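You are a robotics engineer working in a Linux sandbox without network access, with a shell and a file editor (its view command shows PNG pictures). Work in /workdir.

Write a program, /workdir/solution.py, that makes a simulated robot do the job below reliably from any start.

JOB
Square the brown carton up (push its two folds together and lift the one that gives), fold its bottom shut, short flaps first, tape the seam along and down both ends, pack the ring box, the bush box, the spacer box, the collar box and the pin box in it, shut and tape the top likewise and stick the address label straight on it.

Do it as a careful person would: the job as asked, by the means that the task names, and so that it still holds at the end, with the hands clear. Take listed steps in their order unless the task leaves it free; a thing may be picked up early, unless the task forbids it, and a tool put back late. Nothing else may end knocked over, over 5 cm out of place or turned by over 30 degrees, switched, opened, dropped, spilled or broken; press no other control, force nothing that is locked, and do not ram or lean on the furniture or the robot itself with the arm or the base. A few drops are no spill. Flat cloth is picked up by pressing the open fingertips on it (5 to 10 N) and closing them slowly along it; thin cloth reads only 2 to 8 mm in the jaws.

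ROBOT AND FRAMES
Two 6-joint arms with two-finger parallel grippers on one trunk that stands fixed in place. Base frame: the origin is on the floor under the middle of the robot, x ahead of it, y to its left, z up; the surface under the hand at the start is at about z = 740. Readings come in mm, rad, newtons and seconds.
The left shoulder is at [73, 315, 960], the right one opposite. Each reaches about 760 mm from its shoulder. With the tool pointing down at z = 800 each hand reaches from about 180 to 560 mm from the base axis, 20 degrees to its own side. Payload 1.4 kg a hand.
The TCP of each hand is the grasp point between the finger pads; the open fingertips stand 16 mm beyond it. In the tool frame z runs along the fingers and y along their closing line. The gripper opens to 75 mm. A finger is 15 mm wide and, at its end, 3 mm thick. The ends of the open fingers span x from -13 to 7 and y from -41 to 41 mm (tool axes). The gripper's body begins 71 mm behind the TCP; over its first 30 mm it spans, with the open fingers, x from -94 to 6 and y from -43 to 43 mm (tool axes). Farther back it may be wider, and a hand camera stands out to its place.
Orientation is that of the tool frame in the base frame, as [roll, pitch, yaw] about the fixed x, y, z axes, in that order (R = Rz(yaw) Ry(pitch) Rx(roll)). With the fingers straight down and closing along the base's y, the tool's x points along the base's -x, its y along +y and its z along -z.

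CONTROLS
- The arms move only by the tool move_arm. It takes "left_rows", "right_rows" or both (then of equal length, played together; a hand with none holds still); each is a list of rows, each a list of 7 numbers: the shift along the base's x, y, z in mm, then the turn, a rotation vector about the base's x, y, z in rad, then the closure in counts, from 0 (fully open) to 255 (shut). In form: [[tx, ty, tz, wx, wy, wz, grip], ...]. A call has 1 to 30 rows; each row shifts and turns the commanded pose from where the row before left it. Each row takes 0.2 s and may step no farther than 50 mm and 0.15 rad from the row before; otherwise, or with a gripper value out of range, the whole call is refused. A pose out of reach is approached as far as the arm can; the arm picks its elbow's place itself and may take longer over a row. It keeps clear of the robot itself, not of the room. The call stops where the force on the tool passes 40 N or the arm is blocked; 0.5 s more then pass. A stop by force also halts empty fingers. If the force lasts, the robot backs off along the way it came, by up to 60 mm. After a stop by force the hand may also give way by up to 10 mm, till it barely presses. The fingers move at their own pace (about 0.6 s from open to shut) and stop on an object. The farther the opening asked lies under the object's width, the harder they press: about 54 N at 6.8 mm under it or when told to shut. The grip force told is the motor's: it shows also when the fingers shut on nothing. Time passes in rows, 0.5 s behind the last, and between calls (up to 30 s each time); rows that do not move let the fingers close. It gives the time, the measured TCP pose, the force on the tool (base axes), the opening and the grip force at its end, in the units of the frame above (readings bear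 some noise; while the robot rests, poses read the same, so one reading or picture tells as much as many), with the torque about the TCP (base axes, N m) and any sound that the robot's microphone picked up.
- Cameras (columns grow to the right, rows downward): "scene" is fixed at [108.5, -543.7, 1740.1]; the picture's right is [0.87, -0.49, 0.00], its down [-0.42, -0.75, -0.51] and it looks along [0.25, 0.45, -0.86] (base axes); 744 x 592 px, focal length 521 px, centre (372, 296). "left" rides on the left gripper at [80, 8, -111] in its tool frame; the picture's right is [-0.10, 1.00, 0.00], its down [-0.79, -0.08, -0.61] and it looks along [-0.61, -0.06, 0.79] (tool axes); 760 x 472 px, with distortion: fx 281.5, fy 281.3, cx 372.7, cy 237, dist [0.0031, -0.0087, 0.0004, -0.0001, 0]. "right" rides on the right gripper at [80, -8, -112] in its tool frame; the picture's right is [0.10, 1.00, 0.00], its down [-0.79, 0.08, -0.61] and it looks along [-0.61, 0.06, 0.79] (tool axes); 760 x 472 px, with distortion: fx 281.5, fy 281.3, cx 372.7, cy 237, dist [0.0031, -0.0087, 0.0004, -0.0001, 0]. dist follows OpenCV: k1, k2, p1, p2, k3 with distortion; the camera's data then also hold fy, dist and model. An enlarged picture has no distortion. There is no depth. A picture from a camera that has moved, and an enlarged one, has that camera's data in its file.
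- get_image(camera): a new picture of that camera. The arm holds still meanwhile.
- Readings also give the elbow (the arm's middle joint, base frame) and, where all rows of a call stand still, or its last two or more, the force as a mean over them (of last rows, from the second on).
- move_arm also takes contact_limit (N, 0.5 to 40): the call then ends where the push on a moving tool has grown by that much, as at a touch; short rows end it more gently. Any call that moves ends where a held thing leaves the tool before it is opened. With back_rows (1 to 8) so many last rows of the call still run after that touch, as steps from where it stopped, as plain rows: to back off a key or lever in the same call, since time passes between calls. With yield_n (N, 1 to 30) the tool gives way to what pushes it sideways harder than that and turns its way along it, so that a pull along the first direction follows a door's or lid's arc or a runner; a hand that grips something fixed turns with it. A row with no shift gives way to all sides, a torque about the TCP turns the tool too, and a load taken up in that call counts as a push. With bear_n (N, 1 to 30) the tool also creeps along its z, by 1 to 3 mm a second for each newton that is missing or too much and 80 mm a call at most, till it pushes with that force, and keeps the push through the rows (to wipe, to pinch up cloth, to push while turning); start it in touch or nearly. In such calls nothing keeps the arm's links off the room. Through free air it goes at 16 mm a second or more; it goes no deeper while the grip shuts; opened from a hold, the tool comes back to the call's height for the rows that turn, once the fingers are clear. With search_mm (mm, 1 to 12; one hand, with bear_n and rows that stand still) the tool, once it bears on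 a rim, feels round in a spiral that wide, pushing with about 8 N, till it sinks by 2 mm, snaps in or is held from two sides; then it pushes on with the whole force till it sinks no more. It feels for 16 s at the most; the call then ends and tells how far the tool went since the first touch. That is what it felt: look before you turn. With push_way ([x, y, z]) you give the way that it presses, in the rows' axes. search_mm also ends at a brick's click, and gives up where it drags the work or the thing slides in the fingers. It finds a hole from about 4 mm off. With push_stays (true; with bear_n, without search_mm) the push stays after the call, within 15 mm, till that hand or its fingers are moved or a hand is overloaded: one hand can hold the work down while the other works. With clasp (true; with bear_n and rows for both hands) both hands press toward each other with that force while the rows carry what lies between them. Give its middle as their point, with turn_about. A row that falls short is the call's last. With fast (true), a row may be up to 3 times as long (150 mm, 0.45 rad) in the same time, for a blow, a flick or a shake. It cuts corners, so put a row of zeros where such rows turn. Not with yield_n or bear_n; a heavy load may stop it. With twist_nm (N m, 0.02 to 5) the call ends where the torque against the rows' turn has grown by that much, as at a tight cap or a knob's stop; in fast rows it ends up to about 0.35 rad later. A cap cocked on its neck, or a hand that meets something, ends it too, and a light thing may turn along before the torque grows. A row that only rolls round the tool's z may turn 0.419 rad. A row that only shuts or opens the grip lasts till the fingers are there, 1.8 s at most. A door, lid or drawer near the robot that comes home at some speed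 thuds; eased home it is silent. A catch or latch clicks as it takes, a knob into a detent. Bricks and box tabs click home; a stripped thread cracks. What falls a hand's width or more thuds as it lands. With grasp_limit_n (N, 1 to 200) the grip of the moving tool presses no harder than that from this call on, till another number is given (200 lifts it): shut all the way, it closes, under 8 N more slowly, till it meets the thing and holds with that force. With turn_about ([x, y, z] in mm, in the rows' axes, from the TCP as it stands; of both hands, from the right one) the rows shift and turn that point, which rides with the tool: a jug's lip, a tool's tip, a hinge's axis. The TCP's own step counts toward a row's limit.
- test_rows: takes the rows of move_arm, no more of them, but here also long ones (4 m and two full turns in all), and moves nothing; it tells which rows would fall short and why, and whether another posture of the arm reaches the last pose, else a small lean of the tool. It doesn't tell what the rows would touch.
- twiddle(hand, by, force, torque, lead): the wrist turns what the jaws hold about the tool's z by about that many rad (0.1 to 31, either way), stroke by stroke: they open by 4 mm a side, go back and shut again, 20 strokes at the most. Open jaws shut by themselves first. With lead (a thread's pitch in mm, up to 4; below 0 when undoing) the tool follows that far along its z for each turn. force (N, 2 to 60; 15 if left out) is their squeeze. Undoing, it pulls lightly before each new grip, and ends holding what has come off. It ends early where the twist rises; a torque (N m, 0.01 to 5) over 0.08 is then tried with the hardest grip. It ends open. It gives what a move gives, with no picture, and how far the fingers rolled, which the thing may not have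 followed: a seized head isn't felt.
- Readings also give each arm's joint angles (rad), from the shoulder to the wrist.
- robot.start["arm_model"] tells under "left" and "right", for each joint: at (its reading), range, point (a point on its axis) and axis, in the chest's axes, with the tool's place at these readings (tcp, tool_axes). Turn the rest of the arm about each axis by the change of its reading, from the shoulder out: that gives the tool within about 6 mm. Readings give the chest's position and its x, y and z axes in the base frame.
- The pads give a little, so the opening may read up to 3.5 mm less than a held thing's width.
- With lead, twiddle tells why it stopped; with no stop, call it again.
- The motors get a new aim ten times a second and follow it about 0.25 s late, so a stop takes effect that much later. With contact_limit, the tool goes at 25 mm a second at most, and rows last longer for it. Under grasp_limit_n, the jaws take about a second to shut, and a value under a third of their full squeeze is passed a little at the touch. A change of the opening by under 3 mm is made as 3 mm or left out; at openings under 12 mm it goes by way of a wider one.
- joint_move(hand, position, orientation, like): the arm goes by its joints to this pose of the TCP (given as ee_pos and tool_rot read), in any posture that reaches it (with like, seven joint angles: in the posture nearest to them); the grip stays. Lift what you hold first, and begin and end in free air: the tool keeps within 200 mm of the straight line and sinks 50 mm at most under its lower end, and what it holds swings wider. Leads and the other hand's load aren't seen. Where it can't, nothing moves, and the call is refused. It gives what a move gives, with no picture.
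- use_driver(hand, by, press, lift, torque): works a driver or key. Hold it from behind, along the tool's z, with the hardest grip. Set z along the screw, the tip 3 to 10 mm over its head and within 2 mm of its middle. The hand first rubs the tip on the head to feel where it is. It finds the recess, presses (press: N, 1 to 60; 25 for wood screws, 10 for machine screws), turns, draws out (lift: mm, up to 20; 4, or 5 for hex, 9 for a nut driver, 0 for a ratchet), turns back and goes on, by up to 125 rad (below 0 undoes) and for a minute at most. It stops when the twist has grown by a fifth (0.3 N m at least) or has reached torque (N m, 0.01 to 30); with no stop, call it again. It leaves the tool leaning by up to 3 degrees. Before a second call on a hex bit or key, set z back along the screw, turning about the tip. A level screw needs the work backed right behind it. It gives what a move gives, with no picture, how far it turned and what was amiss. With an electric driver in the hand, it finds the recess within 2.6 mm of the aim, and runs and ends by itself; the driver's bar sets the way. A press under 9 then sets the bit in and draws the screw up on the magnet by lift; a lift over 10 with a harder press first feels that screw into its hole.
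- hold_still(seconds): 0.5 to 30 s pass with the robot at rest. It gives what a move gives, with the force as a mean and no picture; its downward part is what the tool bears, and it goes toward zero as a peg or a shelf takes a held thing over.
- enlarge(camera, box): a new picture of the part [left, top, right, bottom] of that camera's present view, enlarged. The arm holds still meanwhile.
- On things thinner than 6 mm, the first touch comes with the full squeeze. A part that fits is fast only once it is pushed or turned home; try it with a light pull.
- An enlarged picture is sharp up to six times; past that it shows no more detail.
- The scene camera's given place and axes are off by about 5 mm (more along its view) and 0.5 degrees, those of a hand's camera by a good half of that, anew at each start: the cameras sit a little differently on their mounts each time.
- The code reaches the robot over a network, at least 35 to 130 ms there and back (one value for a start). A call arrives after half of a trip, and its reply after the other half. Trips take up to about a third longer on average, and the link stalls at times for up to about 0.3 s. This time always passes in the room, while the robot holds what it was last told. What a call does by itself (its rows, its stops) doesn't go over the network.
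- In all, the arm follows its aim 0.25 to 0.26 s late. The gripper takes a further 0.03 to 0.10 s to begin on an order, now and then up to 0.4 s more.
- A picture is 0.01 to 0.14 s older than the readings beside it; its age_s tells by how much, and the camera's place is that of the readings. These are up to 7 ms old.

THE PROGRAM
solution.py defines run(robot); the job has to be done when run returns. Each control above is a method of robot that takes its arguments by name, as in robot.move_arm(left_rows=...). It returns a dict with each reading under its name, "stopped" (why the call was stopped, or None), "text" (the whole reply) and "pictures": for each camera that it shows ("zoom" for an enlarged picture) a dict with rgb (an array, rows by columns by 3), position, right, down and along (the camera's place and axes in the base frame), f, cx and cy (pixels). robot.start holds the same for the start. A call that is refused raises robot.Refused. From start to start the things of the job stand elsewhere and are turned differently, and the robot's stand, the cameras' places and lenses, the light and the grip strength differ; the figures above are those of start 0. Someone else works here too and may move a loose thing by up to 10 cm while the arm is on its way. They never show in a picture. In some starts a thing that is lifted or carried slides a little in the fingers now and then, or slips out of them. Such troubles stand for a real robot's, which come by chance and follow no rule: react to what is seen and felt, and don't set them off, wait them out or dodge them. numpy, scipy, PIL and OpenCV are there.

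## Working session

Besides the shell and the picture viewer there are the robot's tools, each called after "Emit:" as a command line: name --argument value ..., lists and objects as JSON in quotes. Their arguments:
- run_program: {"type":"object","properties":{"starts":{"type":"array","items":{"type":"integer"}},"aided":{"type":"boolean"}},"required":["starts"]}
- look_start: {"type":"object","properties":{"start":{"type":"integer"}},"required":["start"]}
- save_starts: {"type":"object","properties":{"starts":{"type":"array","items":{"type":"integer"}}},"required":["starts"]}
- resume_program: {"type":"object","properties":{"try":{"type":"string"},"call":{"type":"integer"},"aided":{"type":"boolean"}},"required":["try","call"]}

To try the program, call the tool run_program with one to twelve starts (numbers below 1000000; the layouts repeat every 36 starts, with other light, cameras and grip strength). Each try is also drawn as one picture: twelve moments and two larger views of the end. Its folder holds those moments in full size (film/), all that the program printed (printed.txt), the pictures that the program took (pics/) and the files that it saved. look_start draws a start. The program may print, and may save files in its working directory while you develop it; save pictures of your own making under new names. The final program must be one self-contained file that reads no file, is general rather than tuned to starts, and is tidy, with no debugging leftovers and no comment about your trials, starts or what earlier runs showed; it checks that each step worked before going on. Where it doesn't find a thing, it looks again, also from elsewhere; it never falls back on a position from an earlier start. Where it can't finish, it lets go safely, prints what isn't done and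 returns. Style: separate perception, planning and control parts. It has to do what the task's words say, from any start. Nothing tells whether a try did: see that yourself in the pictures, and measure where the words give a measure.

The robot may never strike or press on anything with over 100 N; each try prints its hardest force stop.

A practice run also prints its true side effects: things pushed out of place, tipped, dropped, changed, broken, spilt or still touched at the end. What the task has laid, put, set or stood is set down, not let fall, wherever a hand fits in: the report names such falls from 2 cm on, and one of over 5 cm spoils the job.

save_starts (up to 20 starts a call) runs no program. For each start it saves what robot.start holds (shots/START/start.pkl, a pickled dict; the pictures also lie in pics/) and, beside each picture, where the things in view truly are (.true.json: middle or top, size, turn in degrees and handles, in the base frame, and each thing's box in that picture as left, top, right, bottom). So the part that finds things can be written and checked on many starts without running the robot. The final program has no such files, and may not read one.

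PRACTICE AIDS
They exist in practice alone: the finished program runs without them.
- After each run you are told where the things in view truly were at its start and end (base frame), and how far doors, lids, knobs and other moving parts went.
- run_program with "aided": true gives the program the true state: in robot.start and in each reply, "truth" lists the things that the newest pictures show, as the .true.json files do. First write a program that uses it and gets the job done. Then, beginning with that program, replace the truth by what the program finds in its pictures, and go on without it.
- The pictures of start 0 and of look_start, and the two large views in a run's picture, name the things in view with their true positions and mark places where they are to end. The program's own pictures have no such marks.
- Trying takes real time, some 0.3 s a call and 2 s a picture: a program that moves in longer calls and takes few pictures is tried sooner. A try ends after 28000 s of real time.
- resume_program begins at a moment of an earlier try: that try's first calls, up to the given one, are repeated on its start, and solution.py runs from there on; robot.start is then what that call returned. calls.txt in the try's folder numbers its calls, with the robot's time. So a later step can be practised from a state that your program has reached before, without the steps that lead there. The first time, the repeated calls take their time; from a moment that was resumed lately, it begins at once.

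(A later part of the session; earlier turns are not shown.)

```bash
cd /workdir; cat src/34_table_plan.py src/40_ctrl.py
```

```text
# =============================================================================
# Planning: grasps, and where on the table everything happens
# =============================================================================

Grasp = namedtuple('Grasp', 'hand hold held width gap')     # the tool in the thing's frame, before and after it shuts
HOVER, BERTH = 55.0, 10.0
SLOTS = {'ring box': (0, 76, 0), 'bush box': (0, 76, 40), 'spacer box': (31, 2, 0),
         'collar box': (-28, 2, 0), 'pin box': (0, 6, 32)}        # across, along and height over the carton's floor


def hand_for(pose):
    return 'left' if pose.p[1] > -80 else 'right'


def box_grasps(box, tilted=False):
    """Ways (cost, grasp) to take a box from above."""
    options = []
    for turn, lean, roll, shift in product((0, 180, 90, 270), (0, 12, -12, 25, -25, 40, -40),
                                           (0, 12, -12, 22, -22) if tilted else (0,), (0, 12, -12)):
        length, width = 2 * box.half[[1, 0] if turn % 180 else [0, 1]]
        if width < 68:
            point = rot_z(turn) @ vec(shift, 0, box.half[2] - 3 - abs(lean) / 10)
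            hold, held = (Pose(point, rot_z(turn) @ rot_x(angle) @ rot_y(lean) @ DOWN) for angle in (roll, 0))
            for play in {min(play, FULL_GAP - width) for play in (22, 14)}:
                cost = abs(lean) / 6 + abs(roll) / 2.5 + abs(shift) / 6 + (22 - play) / 2 + 8 * (width > length)
                options.append((cost, Grasp(hand_for(box.pose), hold, held, width, width + play)))
    return options


def grasp_room(grasp, pose, solids):
    """The room that the hand has as it comes down on a thing at pose."""
    tool = pose @ grasp.hold
    line = [tool.backed(distance) for distance in (0, 25, HOVER)]
    spare = margin(grasp.hand, line + [tool.shifted(0, 0, 30)])
    if spare < 0:
        return 2.5 * spare - 20
    taken = sweep(on_tool=hand_points(grasp.gap), **{grasp.hand: line})
    return min(2.5 * spare, clearance(taken.points, solids), 4 * (taken.points[:, 2].min() - TABLE))


def packing_way(name, box, grasp, carton, turn):
    """The box's frames from beside the carton, over the spread short flap, to its slot."""
    across, along, height = SLOTS[name]
    side, top = SIDE[grasp.hand], height + 2 * box.half[2] - (DEPTH - 2 * CARD) + 2
    tops = ((0, side * 225, 98), (0, side * 150, 95), (0.3 * across, along, 58), (0.4 * across, along, max(18, top + 40)),
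            (across, along, min(top + 45, max(-10, top + 20))), (across, along, top))
    return [carton.rim @ Pose(vec(x, y, z - box.half[2]), rot_z(turn)) for x, y, z in tops]


def best_packing(name, box, carton, solids):
    """The grasp and the box's way into the carton, or twice None."""
    walls = carton.solids()

    def room(choice):
        grasp, turn = choice
        line = [frame @ grasp.hold for frame in packing_way(name, box, grasp, carton, turn)]
        spare = margin(grasp.hand, line)
        if spare < 0:
            return 2.5 * spare - 20
        taken = sweep(on_tool=hand_points(grasp.width + 4), **{grasp.hand: line})
        return min(taken.room(solids), 3 * clearance(taken.points, walls) + 6, 1.5 * grasp_room(grasp, box.pose, solids + walls))

    options = [(cost, (grasp, turn)) for cost, grasp in box_grasps(box) for turn in (90, -90) if abs(grasp.hold.R[1, 1]) > 0.9]
    (grasp, turn), worth = best_of(options, room, 18)
    return (grasp, packing_way(name, box, grasp, carton, turn)) if worth > 0 else (None, None)


def best_grasp(box, solids):
    """The grasp of a box that has most room, and that room."""
    grasp, worth = best_of(box_grasps(box, True), lambda grasp: 2 * grasp_room(grasp, box.pose, solids), 24)
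    return grasp, worth / 2


def best_parking(box, grasp, table, solids, busy):
    """A frame for the grasped box on the table that is out of the way of the busy points."""
    grasp = grasp._replace(hold=grasp.held, gap=grasp.width + 12)
    side, height, options = SIDE[grasp.hand], TABLE + box.half[2], []
    for x, y in product(range(200, 600, 14), range(230, 680, 14)):
        middle = vec(x, side * y, height)
        if on_table(table, middle) > 35 and clearance(middle[None], solids) > 25 and np.linalg.norm(busy - middle, axis=1).min() > 35:
            cost = norm(middle - box.pose.p) / 200 + abs(math.hypot(x - 60, y - 300) - 330) / 50
            options += [(cost + abs(wrap(yaw - box.pose.yaw)) / 100, flat_pose(x, side * y, yaw, height)) for yaw in range(0, 360, 30)]

    def room(pose):
        there = box._replace(pose=pose)
        points = there.points()
        least = min(on_table(table, points).min() + 5, there.distance(busy).min() - BERTH, clearance(points, solids))
        if least < 0:
            return least - 20
        return min(least + 6, grasp_room(grasp, pose, solids), max(grasp_room(other, pose, solids) for other in upright_grasps(there)))

    pose, worth = best_of(options, room, 22) if options else (None, -1)
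    if worth < 0:
        raise Trouble('no free place for the box')
    return pose


def upright_grasps(box):
    return [grasp for cost, grasp in box_grasps(box) if cost < 0.6]


def gun_grasp(hold):
    return Grasp('right', hold, hold, 20.0, 50.0)


def gun_sweep(gun):
    return sweep(gun_solids(gun), hand_points(50), right=[(gun @ hold).backed(height) for hold in (TAPE_GRASP, CARRY_GRASP)
                                                           for height in (0, HOVER + 15)])


def best_gun_rest(world, busy):
    """Where the gun can lie out of the way such that the hand can take it either way."""
    fixtures, boxes = world.fixtures(), list(world.boxes.values())
    options = [(abs(x - 340) / 60 + abs(y + 380) / 80 + abs(yaw + 82) / 10, flat_pose(x, y, yaw, TABLE + GUN_HEIGHT))
               for x, y, yaw in product(range(230, 460, 20), range(-460, -290, 20), range(-110, -49, 10))]

    def room(gun):
        solids = gun_solids(gun)
        least = min(on_table(world.table, gun.at(np.array([(60, 0, 0), GUN_ROLL, (150, -20, 0)]))).min() - 15, clearance(busy, solids))
        if least < 0:
            return least - 20
        taken = gun_sweep(gun)
        return min(least, taken.room(fixtures), 25) - 2 * (clearance(taken.points, boxes) < 20)

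    gun, worth = best_of(options, room, 25)
    if worth < -5:
        raise Trouble('no free place for the tape gun')
    return gun


def best_place(world, wanted, spans, carton, *works):
    """The place (x, y, yaw) near the wanted one where the carton stands on the table and each work(place) has room."""
    fixtures = world.fixtures()

    def room(place):
        low = np.vstack([panel.corners for panel in carton.moved(place).solids()])
        least = on_table(world.table, place + 0.8 * (low[low[:, 2] < TABLE + 5] - place)).min()
        for work in works:
            least = min(least, work(place).room(fixtures)) if least > -10 else least
        return least

    return best_of([(norm(np.multiply(step, (1, 1, 4))) / 12, np.add(wanted, step)) for step in product(*spans)], room, 22)[0]


def place_clear_of(world, gun):
    """The nearest place for the carton that leaves room to lay the gun down."""
    carton, solids = world.carton, world.solids('carton')
    needed = sweep(gun_solids(gun), hand_points(50), right=[(gun @ CARRY_GRASP).backed(height) for height in (0, HOVER)]).points

    def room(place):
        least = clearance(needed, carton.moved(place).solids())
        if least < 0 or norm(place - carton.place) < 1:
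            return least
        return min(least, carry_sweep(carton, slide_path(carton, place), SLIDE_SPOT, solids).room(solids))

    steps = product((-20, 0, 20), (0, 30, 50, 70, 90), (0, -10, -20))
    return best_of([(norm(step) / 12, carton.place + step) for step in steps], room, 18)[0]


def low_points(sweeps):
    """The sweeps' points near the table, thinned out."""
    points = np.vstack([step.points for step in sweeps])
    points = points[points[:, 2] < TABLE + 90]
    return points[np.unique(np.rint(points / 12), axis=0, return_index=True)[1]]


class Layout:
    """Where each step is done with the carton, and the space that the steps take."""

    def __init__(self, world):
        near = (range(-80, 61, 20), range(-75, 26, 25), (0,))
        turned = (range(-80, 41, 20), range(-50, 26, 25), range(-16, 9, 8))
        fixtures, lying = world.fixtures(), raised(ORIGIN, 90)
        standing = lying.moved(lying.place, 90)
        closed = standing.bent(**SHUT_FLAPS)
        tipped = closed.moved(closed.place, 90)
        upright = tipped.moved(tipped.place, 90).inverted()
        full = upright.bent(**SHUT_FLAPS)
        taken = []

        def carried(carton, start, make_path, spot):
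            return lambda place: carry_sweep(carton.moved(start), make_path(carton.moved(start), place), spot, fixtures)

        def choose(wanted, spans, carton, *works):
            place = best_place(world, wanted, spans, carton, *works)
            taken.extend(work(place) for work in works)
            return place

        def packing(place):
            return spreading_sweep(upright.moved(place)) | folding_sweep(upright.moved(place), -68)

        self.squaring = choose((410, 15, 0), near, lying, lambda place: squaring_sweep(flat_pose(*place)),
                               lambda place: sweep([flat_solids(frame)[0] for frame in drag_path(world.flat, flat_pose(*place), fixtures)[3:]]))
        self.folding = choose((400, 0, 0), near, standing, lambda place: folding_sweep(standing.moved(place)),
                              carried(lying, self.squaring, tumble_path, STAND_SPOT))
        self.bottom = choose((460, -58, 32), turned, closed, lambda place: taping_sweep(closed.moved(place)),
                             carried(closed, self.folding, slide_path, SLIDE_SPOT))
        self.tipping = choose((420, 0, 0), (near[0], near[1], (0, 12, 24)), tipped, carried(closed, self.bottom, tumble_path, TIP_SPOT))
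        self.packing = choose((390, 0, 0), near, upright, packing, carried(tipped, self.tipping, tumble_path, TIP_SPOT))
        self.top = choose((460, -58, 32), turned, full, lambda place: taping_sweep(full.moved(place)) | labelling_sweep(full.moved(place)),
                          carried(full, self.packing, slide_path, SLIDE_SPOT))
        self.open_carton = upright.moved(self.packing).bent(left=-66, right=-66)
        taken.append(sweep([flat_solids(frame)[0] for frame in drag_path(world.flat, flat_pose(*self.squaring), fixtures)]))
        self.gun_rest = best_gun_rest(world, low_points(taken))
        self.busy = low_points(taken + [gun_sweep(self.gun_rest)])
        self.verdicts = {}

    def misplaced(self, name, world):
        """Whether a box lies in the way, or where it could not be packed from."""
        box = world.boxes[name]
        key = (name, *box.pose.p)
        if key not in self.verdicts:
            self.verdicts[key] = (box.distance(self.busy).min() < BERTH - 4
                                  or not best_packing(name, box, self.open_carton, world.fixtures())[0])
        return self.verdicts[key]

# =============================================================================
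# Control: soft arms with friction
# =============================================================================

JOINT_READINGS = [0, 1, 3, 4, 5, 6]
JOINT_STIFFNESS = vec(80, 80, 80, 10, 10, 10)             # N m per rad
JOINT_DRAG = vec(0.33, 0.27, 0.35, 0.50, 0.72, 0.75)      # degrees that friction holds a joint back ...
DRAG_BY_LOAD = vec(0.09, 0.095, 0.09, 0.33, 0.33, 0.33)   # ... and more for each N m that it bears
JOINT_SAG = vec(0.05, -0.08, -0.28, 0.1, 0, 0)
JOINT_FLEX = vec(0.05, 0.055, 0.03, 0.21, 0.3, 0.3)       # degrees for each N m that the readings do not show
BACKLASH = vec(0.18, 0.05, 0.05, 0.04, 0.11, 0.06)
LINK_WEIGHTS = ((11.8, (0, 0, 132)), (9.8, (130, 0, 50)), (4.4, (70, 0, 40)), (3.9, (30, 0, 0)), (7.4, (-40, 0, -80)))
ROW_TIME, ROW_SHIFT, ROW_TURN, CALL_ROWS = 0.2, 48.0, 8.3, 30
OPEN, SHUT, FULL_GAP = 0, 255, 75.0


def closure(gap):
    return int(round(np.clip(SHUT * (1 - gap / FULL_GAP), OPEN, SHUT)))


def wrench(pose, force, tool_point):
    """Force and torque about the TCP for a force that the tool exerts at one of its points."""
    return np.r_[force, np.cross(pose.R @ np.asarray(tool_point, float), force) / 1000]


def weight_torques(hand, q):
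    """What the arm's own weight asks of the shoulder, elbow and wrist."""
    links = arm_links(hand, q)
    way = links[0].R[:, 0] * cos(q[1]) + links[0].R[:, 2] * sin(q[1])
    torques = np.zeros(6)
    for j in range(3):
        torques[j + 1] = -sum(weight * (link.at(middle) - links[j].p) @ way
                              for link, (weight, middle) in list(zip(links, LINK_WEIGHTS))[j:]) / 1000
    return torques


class Arm:
    """One arm's state: where it is wanted, what was sent and what it reads."""

    def __init__(self, hand, reply):
        self.hand = hand
        self.fault = np.zeros(12)       # true less read: joint angles, the camera's place and its turn
        self.lead = np.zeros(6)         # added to the command to overcome friction
        self.torque = np.zeros(6)       # what the joints are asked to exert on the world
        self.load = None                # weight and its middle (tool frame) of what is carried
        self.carried = []               # its shape (tool frame)
        self.grip = OPEN
        self.take(reply)
        self.forget_command()

    def take(self, reply):
        self.read = np.degrees(np.array(reply[self.hand + '_joint angles'])[JOINT_READINGS])
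        self.opening = float(reply[self.hand + '_finger_gap'])
        self.force = np.array(reply[self.hand + '_force'], float)

    def forget_command(self):
        """Take the arm's present place as its command, as after a stop."""
        self.lead, self.torque = np.zeros(6), np.zeros(6)
        self.aim = self.pose
        self.sent, self.homed = tool_pose(self.hand, self.read), False

    def correct(self, fault):
        """Take on newly learnt faults; the arm stays where it is."""
        self.aim = tool_pose(self.hand, solve_arm(self.hand, self.aim)[0] + fault[:6] - self.fault[:6])
        self.fault = fault

    def bend(self, q):
        return -JOINT_FLEX * (weight_torques(self.hand, q) + self.torque) - BACKLASH * np.clip(self.lead / 0.3, -1, 1)

    @property
    def q(self):
        return self.read + self.fault[:6] + self.bend(self.read)

    @property
    def pose(self):
        return tool_pose(self.hand, self.q)

    @property
    def body(self):
        return Body(self.hand, solve_arm(self.hand, self.aim)[0], self.opening, self.carried)

    @property
    def miss(self):
        """Joint angles still missing to the aim."""
        return solve_arm(self.hand, self.aim)[0] - self.q

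    def drag(self, q):
        return JOINT_DRAG + DRAG_BY_LOAD * np.abs(weight_torques(self.hand, q) + self.torque)

    def command(self, q):
        q = q - self.fault[:6] - self.bend(q) + JOINT_SAG + self.lead + np.degrees(self.torque / JOINT_STIFFNESS)
        return tool_pose(self.hand, np.clip(q, LIMITS[:, 0] + 0.3, LIMITS[:, 1] - 0.3))

    def commands(self, path, push):
        """Poses to send so that the tool truly follows path while exerting push(pose)."""
        before = solve_arm(self.hand, self.aim)[0]
        before -= np.clip(self.miss, -0.6, 0.6)
        torque, out = self.torque, []
        for i, pose in enumerate(path):
            q = solve_arm(self.hand, pose)[0]
            asked = push(pose) if push else np.zeros(6)
            if self.load:
                asked = asked + wrench(pose, self.load[0] * UP, self.load[1])
            share = min(1.0, (i + 1) / min(3, len(path)))
            self.torque = torque + share * (jacobian(self.hand, q).T @ asked - torque)
            drag = 0.95 * self.drag(q)
            self.lead = np.clip(self.lead + 5 * (q - before), -drag, drag)
            out.append(self.command(q))
            before = q
        self.aim = path[-1]
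        return out

    def nudges(self):
        """Poses to send that ease each joint up to its aim."""
        q, miss = solve_arm(self.hand, self.aim)[0], self.miss
        drag, way = self.drag(q), np.sign(miss)
        short = way * self.lead > 0.7 * drag
        lead = np.where(short, self.lead + 0.9 * miss, 0.85 * drag * way)
        lead = np.clip(np.where(np.abs(miss) > 0.15, lead, self.lead), -3.5, 3.5)
        start, out = self.lead, []
        for share in (0.55, 0.8, 0.93, 1.0):
            self.lead = start + share * (lead - start)
            out.append(self.command(q))
        return out


def timed(routes, speed, turn_speed):
    """Sample the hands' routes (equally many waypoints each) once a row, easing in and out."""
    count = len(next(iter(routes.values())))
    spans = []
    for i in range(count - 1):
        gaps = [route[i].gap(route[i + 1]) for route in routes.values()]
        spans.append(max(1e-6, max(max(d / speed, a / turn_speed) for d, a in gaps)))
    marks = np.r_[0, np.cumsum(spans)]
    rows = int(math.ceil(marks[-1] / ROW_TIME + 1.2))
    weights = np.ones(rows)
    weights[0], weights[-1] = 0.6, 0.3
    if rows > 3:
        weights[-2] = 0.7
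    places = np.interp(np.cumsum(weights) / weights.sum() * marks[-1], marks, np.arange(count))
    paths = {}
    for hand, route in routes.items():
        index = np.minimum(places.astype(int), count - 2)
        paths[hand] = [route[i].toward(route[i + 1], s - i) for i, s in zip(index, places)]
    return paths


class Rig:
    """Both arms and the cameras."""

    def __init__(self, robot):
        self.robot = robot
        self.arms = {hand: Arm(hand, robot.start) for hand in SIDE}
        self.stopped, self.heard = None, ''

    def __getitem__(self, hand):
        return self.arms[hand]

    def call(self, name, **arguments):
        reply = getattr(self.robot, name)(**arguments)
        if 'left_joint angles' in reply:
            for arm in self.arms.values():
                arm.take(reply)
        text = reply.get('text') or ''
        self.heard += ''.join(line for line in text.split('\n') if line.startswith('heard'))
        self.stopped = reply.get('stopped') or ('out of reach' if 'out of reach' in text else None)
        return reply

    def send(self, commands, **options):
        """Play the commanded poses; too long steps are split. False if the robot stopped early."""
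        rows, self.heard = {hand: [] for hand in commands}, ''
        for step in zip(*commands.values()):
            gaps = [self[hand].sent.gap(pose) for hand, pose in zip(commands, step)]
            parts = max(1, int(math.ceil(max(max(d / ROW_SHIFT, a / ROW_TURN) for d, a in gaps))))
            for hand, pose in zip(commands, step):
                arm = self[hand]
                row = np.r_[pose.p - arm.sent.p, to_rotvec(pose.R @ arm.sent.R.T)] / parts
                rows[hand] += [[float(v) for v in row] + [int(arm.grip)]] * parts
                arm.sent = pose
        total = len(next(iter(rows.values())))
        for first in range(0, total, CALL_ROWS):
            self.call('move_arm', **{hand + '_rows': part[first:first + CALL_ROWS] for hand, part in rows.items()},
                      **options)
            if self.stopped:
                for hand in commands:
                    self[hand].forget_command()
                return False
        return True

    def move(self, speed=150.0, turn=32.0, push=None, rest=0, **routes):
        """Move along straight lines through the given waypoints, hands in step."""
        routes = {hand: [route] if isinstance(route, Pose) else list(route) for hand, route in routes.items()}
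        longest = max(len(route) for route in routes.values())
        routes = {hand: [self[hand].aim] + route + route[-1:] * (longest - len(route))
                  for hand, route in routes.items()}
        paths = timed(routes, speed, turn)
        return self.send({hand: self[hand].commands(path + path[-1:] * rest, (push or {}).get(hand))
                          for hand, path in paths.items()})

    def swing(self, speed=210.0, turn=42.0, **ways):
        """Move through the given postures along straight lines in joint space."""
        routes = {}
        for hand, way in ways.items():
            way = np.array([self[hand].body.q] + list(way))
            marks = np.cumsum([0] + [joint_span(a, b) + 1e-6 for a, b in zip(way, way[1:])])
            places = np.linspace(0, marks[-1], 41)[1:]
            postures = np.column_stack([np.interp(places, marks, angles) for angles in way.T])
            routes[hand] = [tool_pose(hand, q) for q in postures]
        return self.move(speed, turn, **routes)

    def settle(self, *hands, within=1.5, tries=2):
        """Nudge free hands until they read where they are wanted."""
        for _ in range(tries):
            gaps = {hand: self[hand].aim.gap(self[hand].pose) for hand in hands}
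            commands = {hand: self[hand].nudges() for hand, (distance, angle) in gaps.items()
                        if distance > within or angle > within / 2}
            if not commands or not self.send(commands):
                break

    def jaws(self, rows=1, limit=None, **gaps):
        """Set the openings (mm) while the arms stand still."""
        for hand, gap in gaps.items():
            self[hand].grip = closure(gap)
        options = {} if limit is None else {'grasp_limit_n': limit}
        return self.send({hand: [self[hand].sent] * rows for hand in gaps}, **options)

    def look(self, *hands):
        """The views of the hands' cameras once the arms have come to rest."""
        self.send({hand: [self[hand].sent] for hand in hands})
        views = []
        for hand in hands:
            arm = self[hand]
            picture = self.call('get_image', camera=hand)['pictures'][hand]
            view = View(hand, picture, arm.read, arm.bend(arm.read), arm.opening)
            view.pose = camera_pose(view, arm.fault)
            views.append(view)
        return views

    def home(self, hand):
        """Make a small move by the joints, after which the robot's command is known exactly."""
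        arm = self[hand]
        q = np.clip(arm.read - vec(0, 0, 0, 2, 0, 0), LIMITS[:, 0] + 5, LIMITS[:, 1] - 5)
        sent = tool_pose(hand, q)
        try:
            self.call('joint_move', hand=hand, position=[float(v) for v in sent.p],
                      orientation=[float(v) for v in Rotation.from_matrix(sent.R).as_euler('xyz')],
                      like=[float(v) for v in np.radians(np.insert(q, 2, 0.0))])
        except self.robot.Refused:
            return
        arm.forget_command()
        if not self.stopped:
            arm.sent, arm.homed = sent, True
```

```bash
cd /workdir; cat src/50_moves.py src/55_eyes.py
```

```text
# =============================================================================
# Control: moves that know the room
# =============================================================================

ASIDE = vec(-45, 10, 95, 45, 88, 50)        # a posture out of the other hand's way


def pressing(force, tool_point=TIP):
    return lambda pose: wrench(pose, force, tool_point)


class Mover:
    """Moves the arms among the things on the table."""

    def __init__(self, rig, world):
        self.rig, self.world = rig, world

    def around(self, hand, *left_out):
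        """What a hand has to keep clear of."""
        return self.world.solids(*left_out) + body_solids(self.rig[OTHER[hand]].body)

    def travel(self, **goals):
        """Take free hands to their goals by ways that touch nothing."""
        rig = self.rig
        postures = {hand: solve_arm(hand, goal)[0] for hand, goal in goals.items()}
        if len(goals) == 2:
            ways = {hand: plan_way(rig[hand].body, q, self.world.solids()) for hand, q in postures.items()}
            if all(ways.values()) and self.keep_apart(ways):
                return self.check(rig.swing(**ways))
        for hand in sorted(goals, key=lambda hand: -room_at(hand, postures[hand], body_points(rig[hand].body), self.around(hand))):
            way = (plan_way(rig[hand].body, postures[hand], self.around(hand))
                   or plan_way(rig[hand].body, postures[hand], self.around(hand), 10.0))
            if not way:
                raise Trouble('no free way for the %s hand' % hand)
            self.check(rig.swing(**{hand: way}))

    def keep_apart(self, ways):
        """Whether the arms stay apart if they go their ways at once."""
        lines = {}
        for hand, way in ways.items():
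            body = self.rig[hand].body
            lines[hand] = [body._replace(q=q) for a, b in zip([body.q] + way, way) for q in joint_line(a, b)]
        on_tool = body_points(lines['left'][0])
        for share in np.linspace(0, 0.999, 14):
            left, right = (lines[hand][int(share * len(lines[hand]))] for hand in SIDE)
            if clearance(arm_points('left', left.q, on_tool), body_solids(right)) < 35:
                return False
        return True

    def move(self, *arguments, **routes):
        self.check(self.rig.move(*arguments, **routes))

    def check(self, went_through):
        if not went_through:
            raise Stopped(self.rig.stopped)

    def stand_aside(self, *hands):
        self.travel(**{hand: tool_pose(hand, ASIDE) for hand in hands})

    def back_off(self, hand):
        """Take a hand away from whatever it is close to."""
        arm, solids = self.rig[hand], self.around(hand)
        on_tool = body_points(arm.body)

        def room(pose):
            q, spare = solve_arm(hand, pose)
            return min(room_at(hand, q, on_tool, solids), 25) + 3 * min(spare - 2, 0)

        if room(arm.aim) < 20:
            ways = [unit(way) for way in product((-1, 0, 1), (-1, 0, 1), (0, 1)) if any(way)] + [-arm.aim.R[:, 2]]
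            way = max(ways, key=lambda way: sum(room(arm.aim.shifted(far * way)) for far in (8, 16, 30, 50)) - 3 * way @ arm.aim.R[:, 2])
            self.rig.move(50, **{hand: arm.aim.shifted(50 * way)})

    def recover(self):
        """Get both hands into free air and in step with the robot's command."""
        for hand in SIDE:
            self.back_off(hand)
        for hand in SIDE:
            if not self.rig[hand].homed:
                self.rig.home(hand)

    def carry(self, path, spot, squeeze=9.0):
        """Clasp the carton's end walls between the hands and take it along the path."""
        rig, carton = self.rig, self.world.carton
        clasps = {}
        for hand in SIDE:
            clasps[hand], room = best_clasp(hand, carton, path, spot, self.world.solids('carton'))
            if room < -12:
                raise Trouble('the %s hand cannot clasp the carton' % hand)

        def both(*frames, off=0.0):
            return {hand: [frame @ off_wall(hand, clasp, off) for frame in frames] for hand, clasp in clasps.items()}

        def squeezing(hand):
            inward = clasps[hand].R.T @ vec(0, -SIDE[hand] * squeeze, 0)
            return lambda pose: wrench(pose, pose.R @ inward + 0.6 * UP, TIP)

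        push = {hand: squeezing(hand) for hand in SIDE}
        rig.jaws(left=CLASP_GAP, right=CLASP_GAP)
        self.travel(**{hand: poses[0] for hand, poses in both(path[0], off=28).items()})
        self.move(60, **both(path[0], off=7))
        rig.settle(*SIDE)
        self.move(30, push=push, rest=2, **both(path[0]))
        self.move(85, 25, push=push, **both(*path[1:-1]))
        self.move(35, 20, push=push, **both(path[-1]))
        self.world.carton = carton.at(path[-1])
        self.move(30, rest=1, **both(path[-1], off=3))
        self.move(80, **both(path[-1], off=28))


# =============================================================================
# Control: looking at things
# =============================================================================

SURVEY = ((35, 7, 84, 76, 86, -18), (30, -14, 129, 9, 114, -64), (21, -10, 103, 49, 81, -11), (10, 5, 135, -35, 75, 100),
          (-7, 18, 82, 74, 122, 98), (2, 11, 72, 75, 91, 2), (2, -2, 100, 80, 90, -2), (4, 23, 70, 78, 58, -77),
          (-8, 33, 59, 71, 83, -58), (-20, 2, 130, -15, 55, -100), (-45, 20, 68, 74, 75, -97), (-46, 6, 100, 70, 45, -64),
          (-29, 11, 76, 73, 85, -14), (-38, 3, 96, 78, 90, -20), (-39, -16, 125, 27, 43, 41))     # postures over the table
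SEARCH_SPOTS = [vec(x, y, TABLE + 20) for x in (330, 540) for y in (-480, -250, 0, 250, 480)]


def region_around(point, reach):
    return point[:2] - reach, point[:2] + reach


class Eyes:
    """Points the hands' cameras at things and keeps the world up to date."""

    def __init__(self, mover):
        self.mover, self.rig, self.world = mover, mover.rig, mover.world
        self.lenses, self.usual = {}, {}        # each hand's camera, and the table's tint in its pictures
        self.sure = False                       # whether the carton is as the world has it

    def survey(self):
        """Look over the whole table, learn the arms' faults from the pictures and find everything."""
        rig, world, views = self.rig, self.world, []
        for left, right in zip(SURVEY, SURVEY[::-1]):
            self.mover.travel(left=tool_pose('left', vec(*left)), right=tool_pose('right', vec(*right)))
            views += rig.look(*SIDE)
        faults, sights = calibrate(views)
        for hand in SIDE:
            rig[hand].correct(faults[hand])
            own = [view for view in views if view.hand == hand]
            self.lenses[hand], self.usual[hand] = Lens(own[0].mount, own[0].f), table_tint(own)
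        for i, view in enumerate(views):
            other = views[i ^ 1]
            view.arms = arm_solids(other.hand, other.read + faults[other.hand][:6], other.gap)
            balance(view, self.usual[view.hand])
        world.flat = self.search('flat carton', find_flat, views)
        world.label = self.search('label', find_label, views)
        world.gun = self.search('tape gun', find_gun, views)
        feeder = feeder_solids(world.label)
        boxes = {name: find_box(views, name, hiders=feeder) for name in BOXES}
        world.boxes = {name: box for name, box in boxes.items() if box}
        known = [solid for solids in world.things().values() for solid in solids]
        world.table = find_table(views, known)
        world.clutter = [find_relief(views, sights, world.table, known)]
        for name in BOXES.keys() - world.boxes.keys():
            world.boxes[name] = self.search(name, lambda views: find_box(views, name, hiders=feeder))

    def look(self, *hands):
        views = self.rig.look(*hands)
        for view in views:
            view.arms = body_solids(self.rig[OTHER[view.hand]].body)
            balance(view, self.usual[view.hand])
        return views

    def watch(self, points, facing, distance, hands, earlier=()):
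        """Views of the points from places other than those of the earlier views."""
        rig, goals, shunned = self.rig, {}, [view.pose.p for view in earlier]
        bodies = {hand: rig[hand].body for hand in SIDE}
        for hand in hands:
            solids = self.world.solids() + (body_solids(bodies[OTHER[hand]]) if OTHER[hand] in goals or len(hands) == 1 else [])
            goals[hand] = lookout(bodies[hand], self.lenses[hand], points, facing, solids, distance, shunned)
            bodies[hand] = bodies[hand]._replace(q=solve_arm(hand, goals[hand])[0])
            shunned.append((goals[hand] @ self.lenses[hand].mount).p)
        self.mover.travel(**goals)
        return self.look(*hands)

    def free_hands(self):
        return [hand for hand in SIDE if not self.rig[hand].carried]

    def watch_spot(self, spot, reach=70.0, earlier=()):
        """A view from above of the place round a spot."""
        hands = sorted(self.free_hands(), key=lambda hand: -SIDE[hand] * spot[1])[:1]
        return self.watch(spot + patch((-reach, -reach), (reach, reach), reach / 2), UP, 210 + reach, hands, earlier)

    def search(self, name, find, views=(), near=None):
        """What find makes of the views, or else of more views from all over the table."""
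        thing, views = views and find(views), []
        for spot in sorted(SEARCH_SPOTS, key=lambda spot: -spot[1] if near is None else norm(spot - near)):
            if thing:
                break
            views += self.watch_spot(spot, 110)
            thing = find(views[-3:])
        if not thing:
            raise Trouble('the %s is not to be seen' % name)
        return thing

    def locate(self, name, find, spot, reach, views=()):
        """What find(views, region) makes of the place where a thing was last seen, or else of the whole table."""
        views = list(views)
        for _ in range(3):
            thing = views and find(views, region_around(spot, 130))
            if thing:
                return thing
            views += self.watch_spot(spot, reach, views)
        return self.search(name, lambda views: find(views, BENCH), views, spot)

    def locate_box(self, name, views=()):
        world = self.world
        hiders = [solid for solid in world.solids(name) if not isinstance(solid, Relief)]
        before = world.boxes[name].pose
        box = self.locate(name, lambda views, region: find_box(views, name, region, hiders), before.p, 70, views)
        world.boxes[name] = box._replace(pose=flat_pose(*box.pose.p[:2], before.yaw + wrap(box.pose.yaw - before.yaw, 180), box.pose.p[2]))

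    def locate_gun(self):
        self.world.gun = self.locate('tape gun', find_gun, self.world.gun.at(70, 0, 0), 100)

    def locate_label(self):
        self.world.label = self.locate('label', find_label, self.world.label.p, 70)

    def locate_flat(self):
        middle = self.world.flat.at(0, -85, 0)
        views = self.watch(self.world.flat.at(patch((-135, -290), (135, 120), 45)), UP, 380, SIDE)
        self.world.flat = self.locate('flat carton', find_flat, middle, 150, views)
        self.check_boxes(views)

    def locate_carton(self, *guesses, **loose):
        """Find the opened carton near one of the guesses. Gives the views that showed it."""
        world, views = self.world, []
        guesses = guesses or [world.carton]
        points = np.vstack([panel.corners[::2] for panel in world.carton.solids()])
        middle = world.carton.pose.p
        facing = (points - middle) / np.linalg.norm(points - middle, axis=1, keepdims=True) + 0.7 * UP
        hiders = [solid for solid in world.solids('carton') if not isinstance(solid, Relief)]
        for attempt in range(3):
            views += self.watch(points + 0.06 * (points - middle), facing, 380, self.free_hands(), views)
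            carton, fit = find_carton(views, guesses, loose, hiders)
            if fit > 0.6:
                world.flat, world.carton, self.sure = None, carton, True
                self.check_boxes(views)
                return views
            if not attempt:
                guesses = [guess.moved(guess.place + shift) for guess in guesses[::1 + len(guesses) // 4]
                           for shift in product((0, -50, 50), (0, -50, 50), (0, -20, 20))]
        raise Trouble('the carton is not as expected')

    def locate_lying(self):
        """Find the carton as it lies, anywhere from flat to past square."""
        world, flat = self.world, flat_frame(self.world.carton)
        self.locate_carton(*[raised(flat, angle) for angle in range(2, 120, 8)], shear=10)
        if world.carton.shear < -82:
            world.flat, world.carton = flat_frame(world.carton), None
            self.locate_flat()

    def locate_flaps(self):
        return self.locate_carton(shear=3, **dict.fromkeys(FLAP_TURN, 16))

    def make_sure(self):
        """Find the carton anew if there has been trouble since it was last seen."""
        if not self.sure:
            self.locate_flaps()

    def check_boxes(self, views):
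        """Find anew each box that the views do not show where it was."""
        for name, box in list(self.world.boxes.items()):
            hiders = [solid for solid in self.world.solids(name) if not isinstance(solid, Relief)]
            if colour_at(views, box.pose.at(box_ends(box.half)), BOXES[name][0], hiders, 1.0).mean() < 0.35:
                self.locate_box(name)
```

```bash
cd /workdir; cat src/60_skills.py
```

```text
# =============================================================================
# Control: the hands' skills
# =============================================================================

class Skill:
    def __init__(self, mover):
        self.mover, self.rig, self.world = mover, mover.rig, mover.world


class Porter(Skill):
    """Picks up and sets down the boxes and the tape gun."""

    def hover(self, grasp, pose):
        self.rig.jaws(**{grasp.hand: grasp.gap})
        self.mover.travel(**{grasp.hand: (pose @ grasp.hold).backed(HOVER)})

    def pick(self, grasp, pose, solids, weight, middle):
        """Lift the thing at pose, which is made of the solids and has its weight at middle."""
        hand, tool, arm = grasp.hand, pose @ grasp.hold, self.rig[grasp.hand]
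        self.mover.travel(**{hand: tool.backed(HOVER)})
        self.mover.move(80, **{hand: tool.backed(26)})
        self.rig.settle(hand)
        self.mover.move(50, **{hand: tool})
        self.rig.settle(hand, within=2.5, tries=1)
        self.rig.jaws(3, **{hand: 0})
        if abs(arm.opening - grasp.width + 1.5) > 5:
            self.rig.jaws(2, **{hand: grasp.gap})
            self.mover.move(80, **{hand: tool.backed(HOVER)})
            raise Trouble('the grasp missed')
        held = pose @ grasp.held
        arm.carried, arm.load = seen_from(held, solids), (weight, held.local(middle))
        self.mover.move(80, **{hand: [tool.shifted(0, 0, 20), held.shifted(0, 0, 30).backed(30)]})

    def lower(self, hand, tool):
        """Ease what the hand holds onto its support."""
        self.rig.settle(hand)
        self.mover.move(45, **{hand: tool.shifted(0, 0, -1)})
        self.rig[hand].load = None
        self.mover.move(**{hand: tool})

    def release(self, hand, gap):
        self.rig[hand].carried, self.rig[hand].load = [], None
        self.rig.jaws(2, **{hand: gap})

    def put(self, grasp, pose):
        """Set the thing down on the table at pose."""
        hand, tool = grasp.hand, pose @ grasp.held
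        self.mover.travel(**{hand: tool.shifted(0, 0, 50)})
        self.mover.move(80, **{hand: tool.shifted(0, 0, 14)})
        self.lower(hand, tool)
        self.release(hand, grasp.width + 12)
        self.mover.move(90, **{hand: tool.backed(HOVER)})

    def pack(self, grasp, way):
        """Take the box along its way into the carton and leave it there; the hand ends above the carton."""
        hand, line = grasp.hand, [frame @ grasp.held for frame in way]
        self.mover.travel(**{hand: line[0]})
        self.mover.move(**{hand: line[1:3]})
        self.rig.settle(hand)
        self.mover.move(80, **{hand: line[3:5]})
        self.lower(hand, line[5])
        self.release(hand, grasp.width + 7)
        self.mover.move(80, **{hand: line[4:1:-1]})


class Squarer(Skill):
    """Opens the flat carton: the left fingertips stop one fold while the right ones lift the other."""

    STOP, OVERBENT = LENGTH / 2 + 1, 138.0

    def __init__(self, mover, flat):
        super().__init__(mover)
        self.flat, self.gap = flat, 16.0

    def hover(self):
        self.rig.jaws(left=0, right=0)
        self.mover.travel(**{hand: drag_pose(hand, self.flat, 50) for hand in SIDE})

    def drag(self, path):
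        push = {hand: pressing(-5 * UP) for hand in SIDE}
        self.hover()
        self.mover.move(50, **{hand: drag_pose(hand, self.flat, 14) for hand in SIDE})
        self.mover.move(40, push=push, rest=1, **{hand: drag_pose(hand, self.flat, 9) for hand in SIDE})
        self.mover.move(80, push=push, **{hand: [drag_pose(hand, frame, 9) for frame in path] for hand in SIDE})
        self.world.flat = self.flat = path[-1]
        self.mover.move(60, **{hand: drag_pose(hand, self.flat, 50) for hand in SIDE})

    def straddle(self, angle, y=0.0, z=-1.0):
        return straddle_pose(self.flat, angle, self.gap, y, z)

    def squeeze(self, angles, force, lift, speed=40, rest=0, stop=STOP, y=0.0):
        """Push the folds together while the right one goes through the angles."""
        push = {'left': pressing(self.flat.R @ vec(0, -force, -2.5 - max(lift, 0))), 'right': pressing(self.flat.R @ vec(0, force, lift))}
        self.mover.move(speed, push=push, rest=rest, left=stop_pose(self.flat, stop), right=[self.straddle(angle, y) for angle in angles])

    def take_hold(self, angle):
        """Get the fingers to both folds of the carton, whose end walls are raised by angle."""
        self.gap, off = (16.0, -7) if angle < 30 else (30.0, -3)
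        self.rig.jaws(left=0, right=self.gap)
        self.mover.travel(left=stop_pose(self.flat, 146, 30), right=self.straddle(angle, off, 5).backed(30))
        self.mover.move(50, left=stop_pose(self.flat, 146, 4), right=self.straddle(angle, off, 6))
        self.rig.settle(*SIDE)
        self.squeeze([angle], 0, -2, 30, 1, 144, off)
        if angle < 30:
            self.squeeze([angle], 0, -2, 35, 0, 106, 12)
            felt = self.flat.local(self.rig['left'].pose.at(0, 3, 16))[1]
            self.flat = self.flat.shifted(self.flat.R[:, 1] * (felt - self.STOP))
        else:
            self.squeeze([angle], 0, -2, 35)

    def crack(self, angle):
        """Push the folds together and lift the one that gives."""
        self.squeeze([angle], 8, -2, 30, 2)
        self.squeeze([max(angle, 9)], 12, 1)
        for force in (17, 23):
            self.squeeze([max(angle, 10)], force, force / 12, rest=2)
        self.squeeze([max(angle, 12)], 7, 0.6, rest=1)
        self.squeeze(np.linspace(max(angle, 20), 40, 3), 5.5, 0, 60)

    def overbend(self, angle, seconds):
        """Fold the carton past square and hold it there, so that it springs back to square."""
        self.gap = 26.0
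        self.rig['right'].grip = closure(self.gap)
        if angle < 85:
            self.squeeze(np.linspace(angle + 5, 90, 7), 5, -1, 70)
        self.squeeze(np.linspace(95, 108, 3), 4.5, -3, 50)
        angles = np.linspace(110, self.OVERBENT, 8)
        self.mover.move(40, push={'right': pressing(self.flat.R @ vec(0, 2, -7))}, right=[self.straddle(angle) for angle in angles],
                        left=[stop_pose(self.flat, 98 + 78 * math.tan(rad(angle - 90)), 3) for angle in angles])
        self.rig.call('hold_still', seconds=max(0.5, seconds))
        self.mover.move(60, left=stop_pose(self.flat, 210, 30), right=[self.straddle(angle, -2, 2) for angle in np.linspace(130, 100, 5)])
        self.mover.move(60, right=[self.straddle(90, -10, 20), self.straddle(85, -40, 45)])

    def open(self, angle, seconds):
        self.take_hold(angle)
        if angle < 30:
            self.crack(angle)
        self.world.flat, self.world.carton = None, raised(self.flat, 90)
        self.overbend(max(angle, 40), seconds)


class Folder(Skill):
    """Bends the upper flaps with shut fingertips."""

    def __init__(self, mover):
        super().__init__(mover)
        self.rim, self.angles = self.world.carton.rim, self.world.carton.upper

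    def flap_push(self, hand, kind, force, first):
        """A push square to a flap that grows to force as the flap turns from its first angle."""
        way, hinge, lag, span = {short_pose: (vec(0, 1, 0), vec(0, LENGTH / 2, 0), 0, 60),
                                 spread_pose: (vec(0, -1, 0), vec(0, LENGTH / 2, 0), 0, 60),
                                 long_pose: (vec(1, 0, 0), vec(WIDTH / 2, 0, 0), -5, 25)}[kind]
        way, hinge = SIDE[hand] * way, SIDE[hand] * hinge

        def push(pose):
            tip = self.rim.local(pose.at(TIP)) - hinge
            angle = wrap(deg(math.atan2(-tip @ way, tip[2])) - 50) + 50
            return wrench(pose, -force * ramp(angle - first, lag, lag + span) * self.rim.R @ (cos(angle) * way + sin(angle) * UP), TIP)

        return push

    def turn(self, kind, force, spans, rest=0, first=0.0, **options):
        """Take the hands' flaps of one kind through their spans of angles."""
        self.mover.move(70, push={hand: self.flap_push(hand, kind, force, first) for hand in spans}, rest=rest,
                        **{hand: [kind(hand, self.rim, angle, **options.get(hand, {})) for angle in np.linspace(*span, 10)]
                           for hand, span in spans.items()})

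    def leave(self, kind, start, end, hands):
        """Let the flaps spring back and take the hands off."""
        self.mover.move(80, **{hand: [kind(hand, self.rim, angle) for angle in np.linspace(start, end, 7)]
                               + [kind(hand, self.rim, end).shifted(self.rim.R @ vec(0, 80 * SIDE[hand], 50))] for hand in hands})

    def bent(self, **angles):
        self.world.carton = self.world.carton.bent(**angles)

    def reach_shorts(self, hands):
        self.rig.jaws(**dict.fromkeys(hands, 0))
        self.mover.travel(**{hand: short_entry(hand, self.rim, self.angles[hand]) for hand in hands})
        self.mover.move(60, **{hand: short_pose(hand, self.rim, self.angles[hand], 7) for hand in hands})
        self.rig.settle(*hands)

    def reach_longs(self, hands):
        """Get the fingertips behind the long flaps; gives the angles to start from."""
        starts = {hand: min(self.angles[LONG_FLAP[hand]], 40) for hand in hands}
        self.rig.jaws(**dict.fromkeys(hands, 0))
        self.mover.travel(**{hand: long_pose(hand, self.rim, angle, 20) for hand, angle in starts.items()})
        self.rig.settle(*hands)
        return starts

    def crease_shorts(self, hands):
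        """Fold short flaps far into the empty carton, so that they stay down."""
        self.reach_shorts(hands)
        self.turn(short_pose, 5, {hand: (self.angles[hand], 177) for hand in hands})
        self.bent(**dict.fromkeys(hands, 100))
        self.leave(short_pose, 177, 75, hands)

    def crease_longs(self, starts=None, seconds=0.5):
        """Press both long flaps shut, so that they stay half shut."""
        self.turn(long_pose, 6, {hand: (angle, 95) for hand, angle in (starts or self.reach_longs(SIDE)).items()}, rest=1)
        self.rig.call('hold_still', seconds=seconds)
        self.bent(near=45, far=45)
        self.leave(long_pose, 90, 30, SIDE)

    def spread(self, hands):
        """Bend short flaps outward, out of the way of the packing."""
        starts = {hand: -self.angles[hand] for hand in hands}
        self.rig.jaws(**dict.fromkeys(hands, 0))
        self.mover.travel(**{hand: spread_pose(hand, self.rim, angle, 35, 115) for hand, angle in starts.items()})
        self.mover.move(60, **{hand: spread_pose(hand, self.rim, angle, 30, 72) for hand, angle in starts.items()})
        self.rig.settle(*hands)
        self.turn(spread_pose, 3.5, {hand: (angle, 130) for hand, angle in starts.items()})
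        self.bent(**dict.fromkeys(hands, -66))
        self.mover.move(80, **{hand: [spread_pose(hand, self.rim, angle) for angle in np.linspace(130, 50, 6)]
                               + [spread_pose(hand, self.rim, 45, 10, 100)] for hand in hands})

    def close_over_goods(self):
        """Fold the right short flap to stay, and hold the left one down until a long flap lies over it."""
        spans = {hand: (self.angles[hand], 97) for hand in SIDE}
        self.reach_shorts(SIDE)
        self.turn(short_pose, 3, spans, first=min(self.angles[hand] for hand in SIDE) - 5, left={'aside': 28})
        self.turn(short_pose, 5, {'right': (97, 177)})
        self.bent(left=97, right=100)
        self.leave(short_pose, 177, 75, ['right'])
        self.turn(long_pose, 4, {'right': (self.reach_longs(['right'])['right'], 42)})
        self.bent(near=42, left=60)
        held = self.rig['left'].aim
        self.mover.move(80, left=[held.shifted(self.rim.R @ vec(0, y, z)) for y, z in ((15, 12), (110, 45))])
        self.turn(long_pose, 4, {'left': (self.reach_longs(['left'])['left'], 42)})
        self.crease_longs(dict.fromkeys(SIDE, 42))


class Taper(Skill):
    """Runs the tape gun over the carton: up the right end, along the seam and down the left end."""

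    def __init__(self, mover):
        super().__init__(mover)
        self.seam, self.grasp = self.world.carton.seam, TAPE_GRASP
        self.prop = None        # where the left hand holds the carton down

    @property
    def roller(self):
        return self.seam.local((self.rig['right'].pose @ self.grasp.inverse()).at(ROLLER))

    def hand(self, u, z, lean):
        return gun_over(self.seam, u, z, lean) @ self.grasp

    def roll(self, *places, push=(0, 0), speed=35, rest=0):
        """Move the roller through places (u, z, lean), pushing along u and z. Gives what was heard."""
        routes = {'right': [self.hand(*place) for place in places]}
        pushes = {'right': pressing(self.seam.R @ vec(push[0], 0, push[1]), self.grasp.inverse().at(ROLLER))}
        if self.prop:
            routes['left'], pushes['left'] = self.prop, pressing(self.seam.R @ vec(-0.4 * push[0], 0, -11))
        self.mover.move(speed, push=pushes, rest=rest, **routes)
        return self.rig.heard

    def anchor(self, axis, expected):
        """Shift the seam's frame to where the roller feels the carton."""
        self.seam = self.seam.shifted(self.seam.R[:, axis] * (self.roller[axis] - expected))

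    def press_on(self, place, way, forces):
        """Press the roller on ever harder until the tape is heard to take; gives the force that it needed."""
        for force in forces:
            heard = self.roll(place, push=force * vec(*way), rest=1)
            if way[0]:
                self.anchor(0, place[0])
            if heard:
                break
        return force

    def hold_flaps(self):
        self.rig.jaws(left=72)
        self.mover.travel(right=self.hand(*ROLLER_WAY[0]), left=roof_pose(self.seam, 10, 95))
        self.mover.move(80, left=roof_pose(self.seam, 0, 68))
        self.rig.settle(*SIDE)
        for z, force, gap in ((27, 5, 72), (6, 9, 60), (1, 11, 36)):
            self.rig['left'].grip = closure(gap)
            self.mover.move(50, push={'left': pressing(-force * UP)}, rest=1, left=roof_pose(self.seam, 0, z))
        self.prop = self.rig['left'].aim
        self.world.carton = self.world.carton.bent(**SHUT_FLAPS)

    def let_go(self, *line):
        self.prop = None
        self.mover.move(70, left=line)
        self.rig['left'].grip = closure(10)
        self.mover.travel(left=tool_pose('left', ASIDE))

    def first_end(self):
        self.roll((-160, -TAB, START_LEAN), speed=70)
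        self.rig.settle('right')
        force = self.press_on((-WALL, -TAB, START_LEAN), (1, 0), range(2, 8))
        self.roll((-WALL, -10, START_LEAN), push=(force + 0.5, 0))
        self.anchor(0, -WALL)
        self.roll((-WALL - 3, -8, START_LEAN), (-WALL, 18, START_LEAN), (-98, 20, START_LEAN), speed=50)

    def along_seam(self):
        force = self.press_on((-100, 12, -12), (0, -1), range(2, 7))
        self.roll((-50, 12, -10), push=(0.5, -force - 0.5))
        self.let_go(roof_pose(self.seam, 6, 12), roof_pose(self.seam, 40, 45))
        self.roll((0, 12, 0), (60, 12, 15), (113, 12, 30), push=(0.5, -6.5), speed=45)
        self.anchor(2, 12)

    def second_end(self):
        self.roll((115, 18, 30), (142, 17, 50), (146, -14, END_LEAN), speed=45)
        self.rig.settle('right')
        body = self.rig['right'].body
        lowest = body._replace(q=solve_arm('right', self.hand(WALL, -TAB, END_LEAN))[0])
        prop, _ = best_prop(self.seam, body_solids(body) + body_solids(lowest))
        self.mover.travel(left=prop.shifted(0, 0, 25))
        self.prop = prop
        self.roll((138, -14, END_LEAN), rest=1)
        force = self.press_on((WALL, -14, END_LEAN), (-1, 0), range(3, 8))
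        self.roll((WALL, -TAB, END_LEAN), push=(-force - 0.7, 0))
        self.roll((WALL + 6, -TAB, END_LEAN))
        self.let_go(prop.shifted(0, 0, 30))
        self.roll(*ROLLER_WAY[-2:], speed=80)

    def tape(self):
        self.hold_flaps()
        self.first_end()
        self.along_seam()
        self.second_end()


class Labeller(Skill):
    """Takes the label with the left hand and presses it on with the right one."""

    def __init__(self, mover):
        super().__init__(mover)
        self.pinch = best_pinch(self.world.label, self.world.solids('feeder'))
        self.target = label_frame(self.world.carton)

    def left(self, x, z, pitch=28):
        return pinch_pose(self.target, x, z, self.pinch._replace(pitch=pitch))

    def peel(self):
        line = peeling_line(self.world.label, self.pinch)
        self.rig.jaws(left=26, right=0)
        self.mover.travel(left=line[0])
        self.rig.settle('left')
        self.mover.move(40, left=line[1])
        self.rig.settle('left')
        self.rig.jaws(3, left=0)
        self.mover.move(50, left=line[2:])
        level = pinch_pose(ORIGIN, PINCH_AT, 0, self.pinch._replace(pitch=0))
        self.rig['left'].carried = seen_from(level, [block(ORIGIN, (-57, -38, -25), (50, 38, 5))])

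    def bring(self):
        self.mover.travel(left=self.left(PINCH_AT, 85, 20), right=dab_pose(self.target, 120, 70))
        self.rig.settle('left')

    def dab(self, x, force=6):
        self.mover.move(50, right=dab_pose(self.target, x, 14))
        self.rig.settle('right')
        self.mover.move(30, push={'right': pressing(-force * UP)}, rest=2, right=dab_pose(self.target, x, 0))

    def lift_dab(self, x, z=14):
        self.mover.move(40, right=dab_pose(self.target, x, z))

    def stick(self):
        self.mover.move(40, left=self.left(PINCH_AT, 45, 20))
        self.rig.settle('left', within=1.0)
        self.mover.move(30, left=[self.left(PINCH_AT, 15, 20), self.left(PINCH_AT, 8)])
        self.rig.settle('left')
        self.lift_dab(55, 40)
        self.dab(42, 5)
        self.lift_dab(42)
        self.dab(5)
        self.rig['left'].carried = []
        self.rig.jaws(2, left=9)
        self.mover.move(30, left=[self.left(-57, 10), self.left(-72, 12), self.left(-100, 20)])
        self.mover.move(left=self.left(-130, 75))
        self.lift_dab(5)
        self.lift_dab(-38, 25)
        self.dab(-38)
        self.lift_dab(-38, 50)
```

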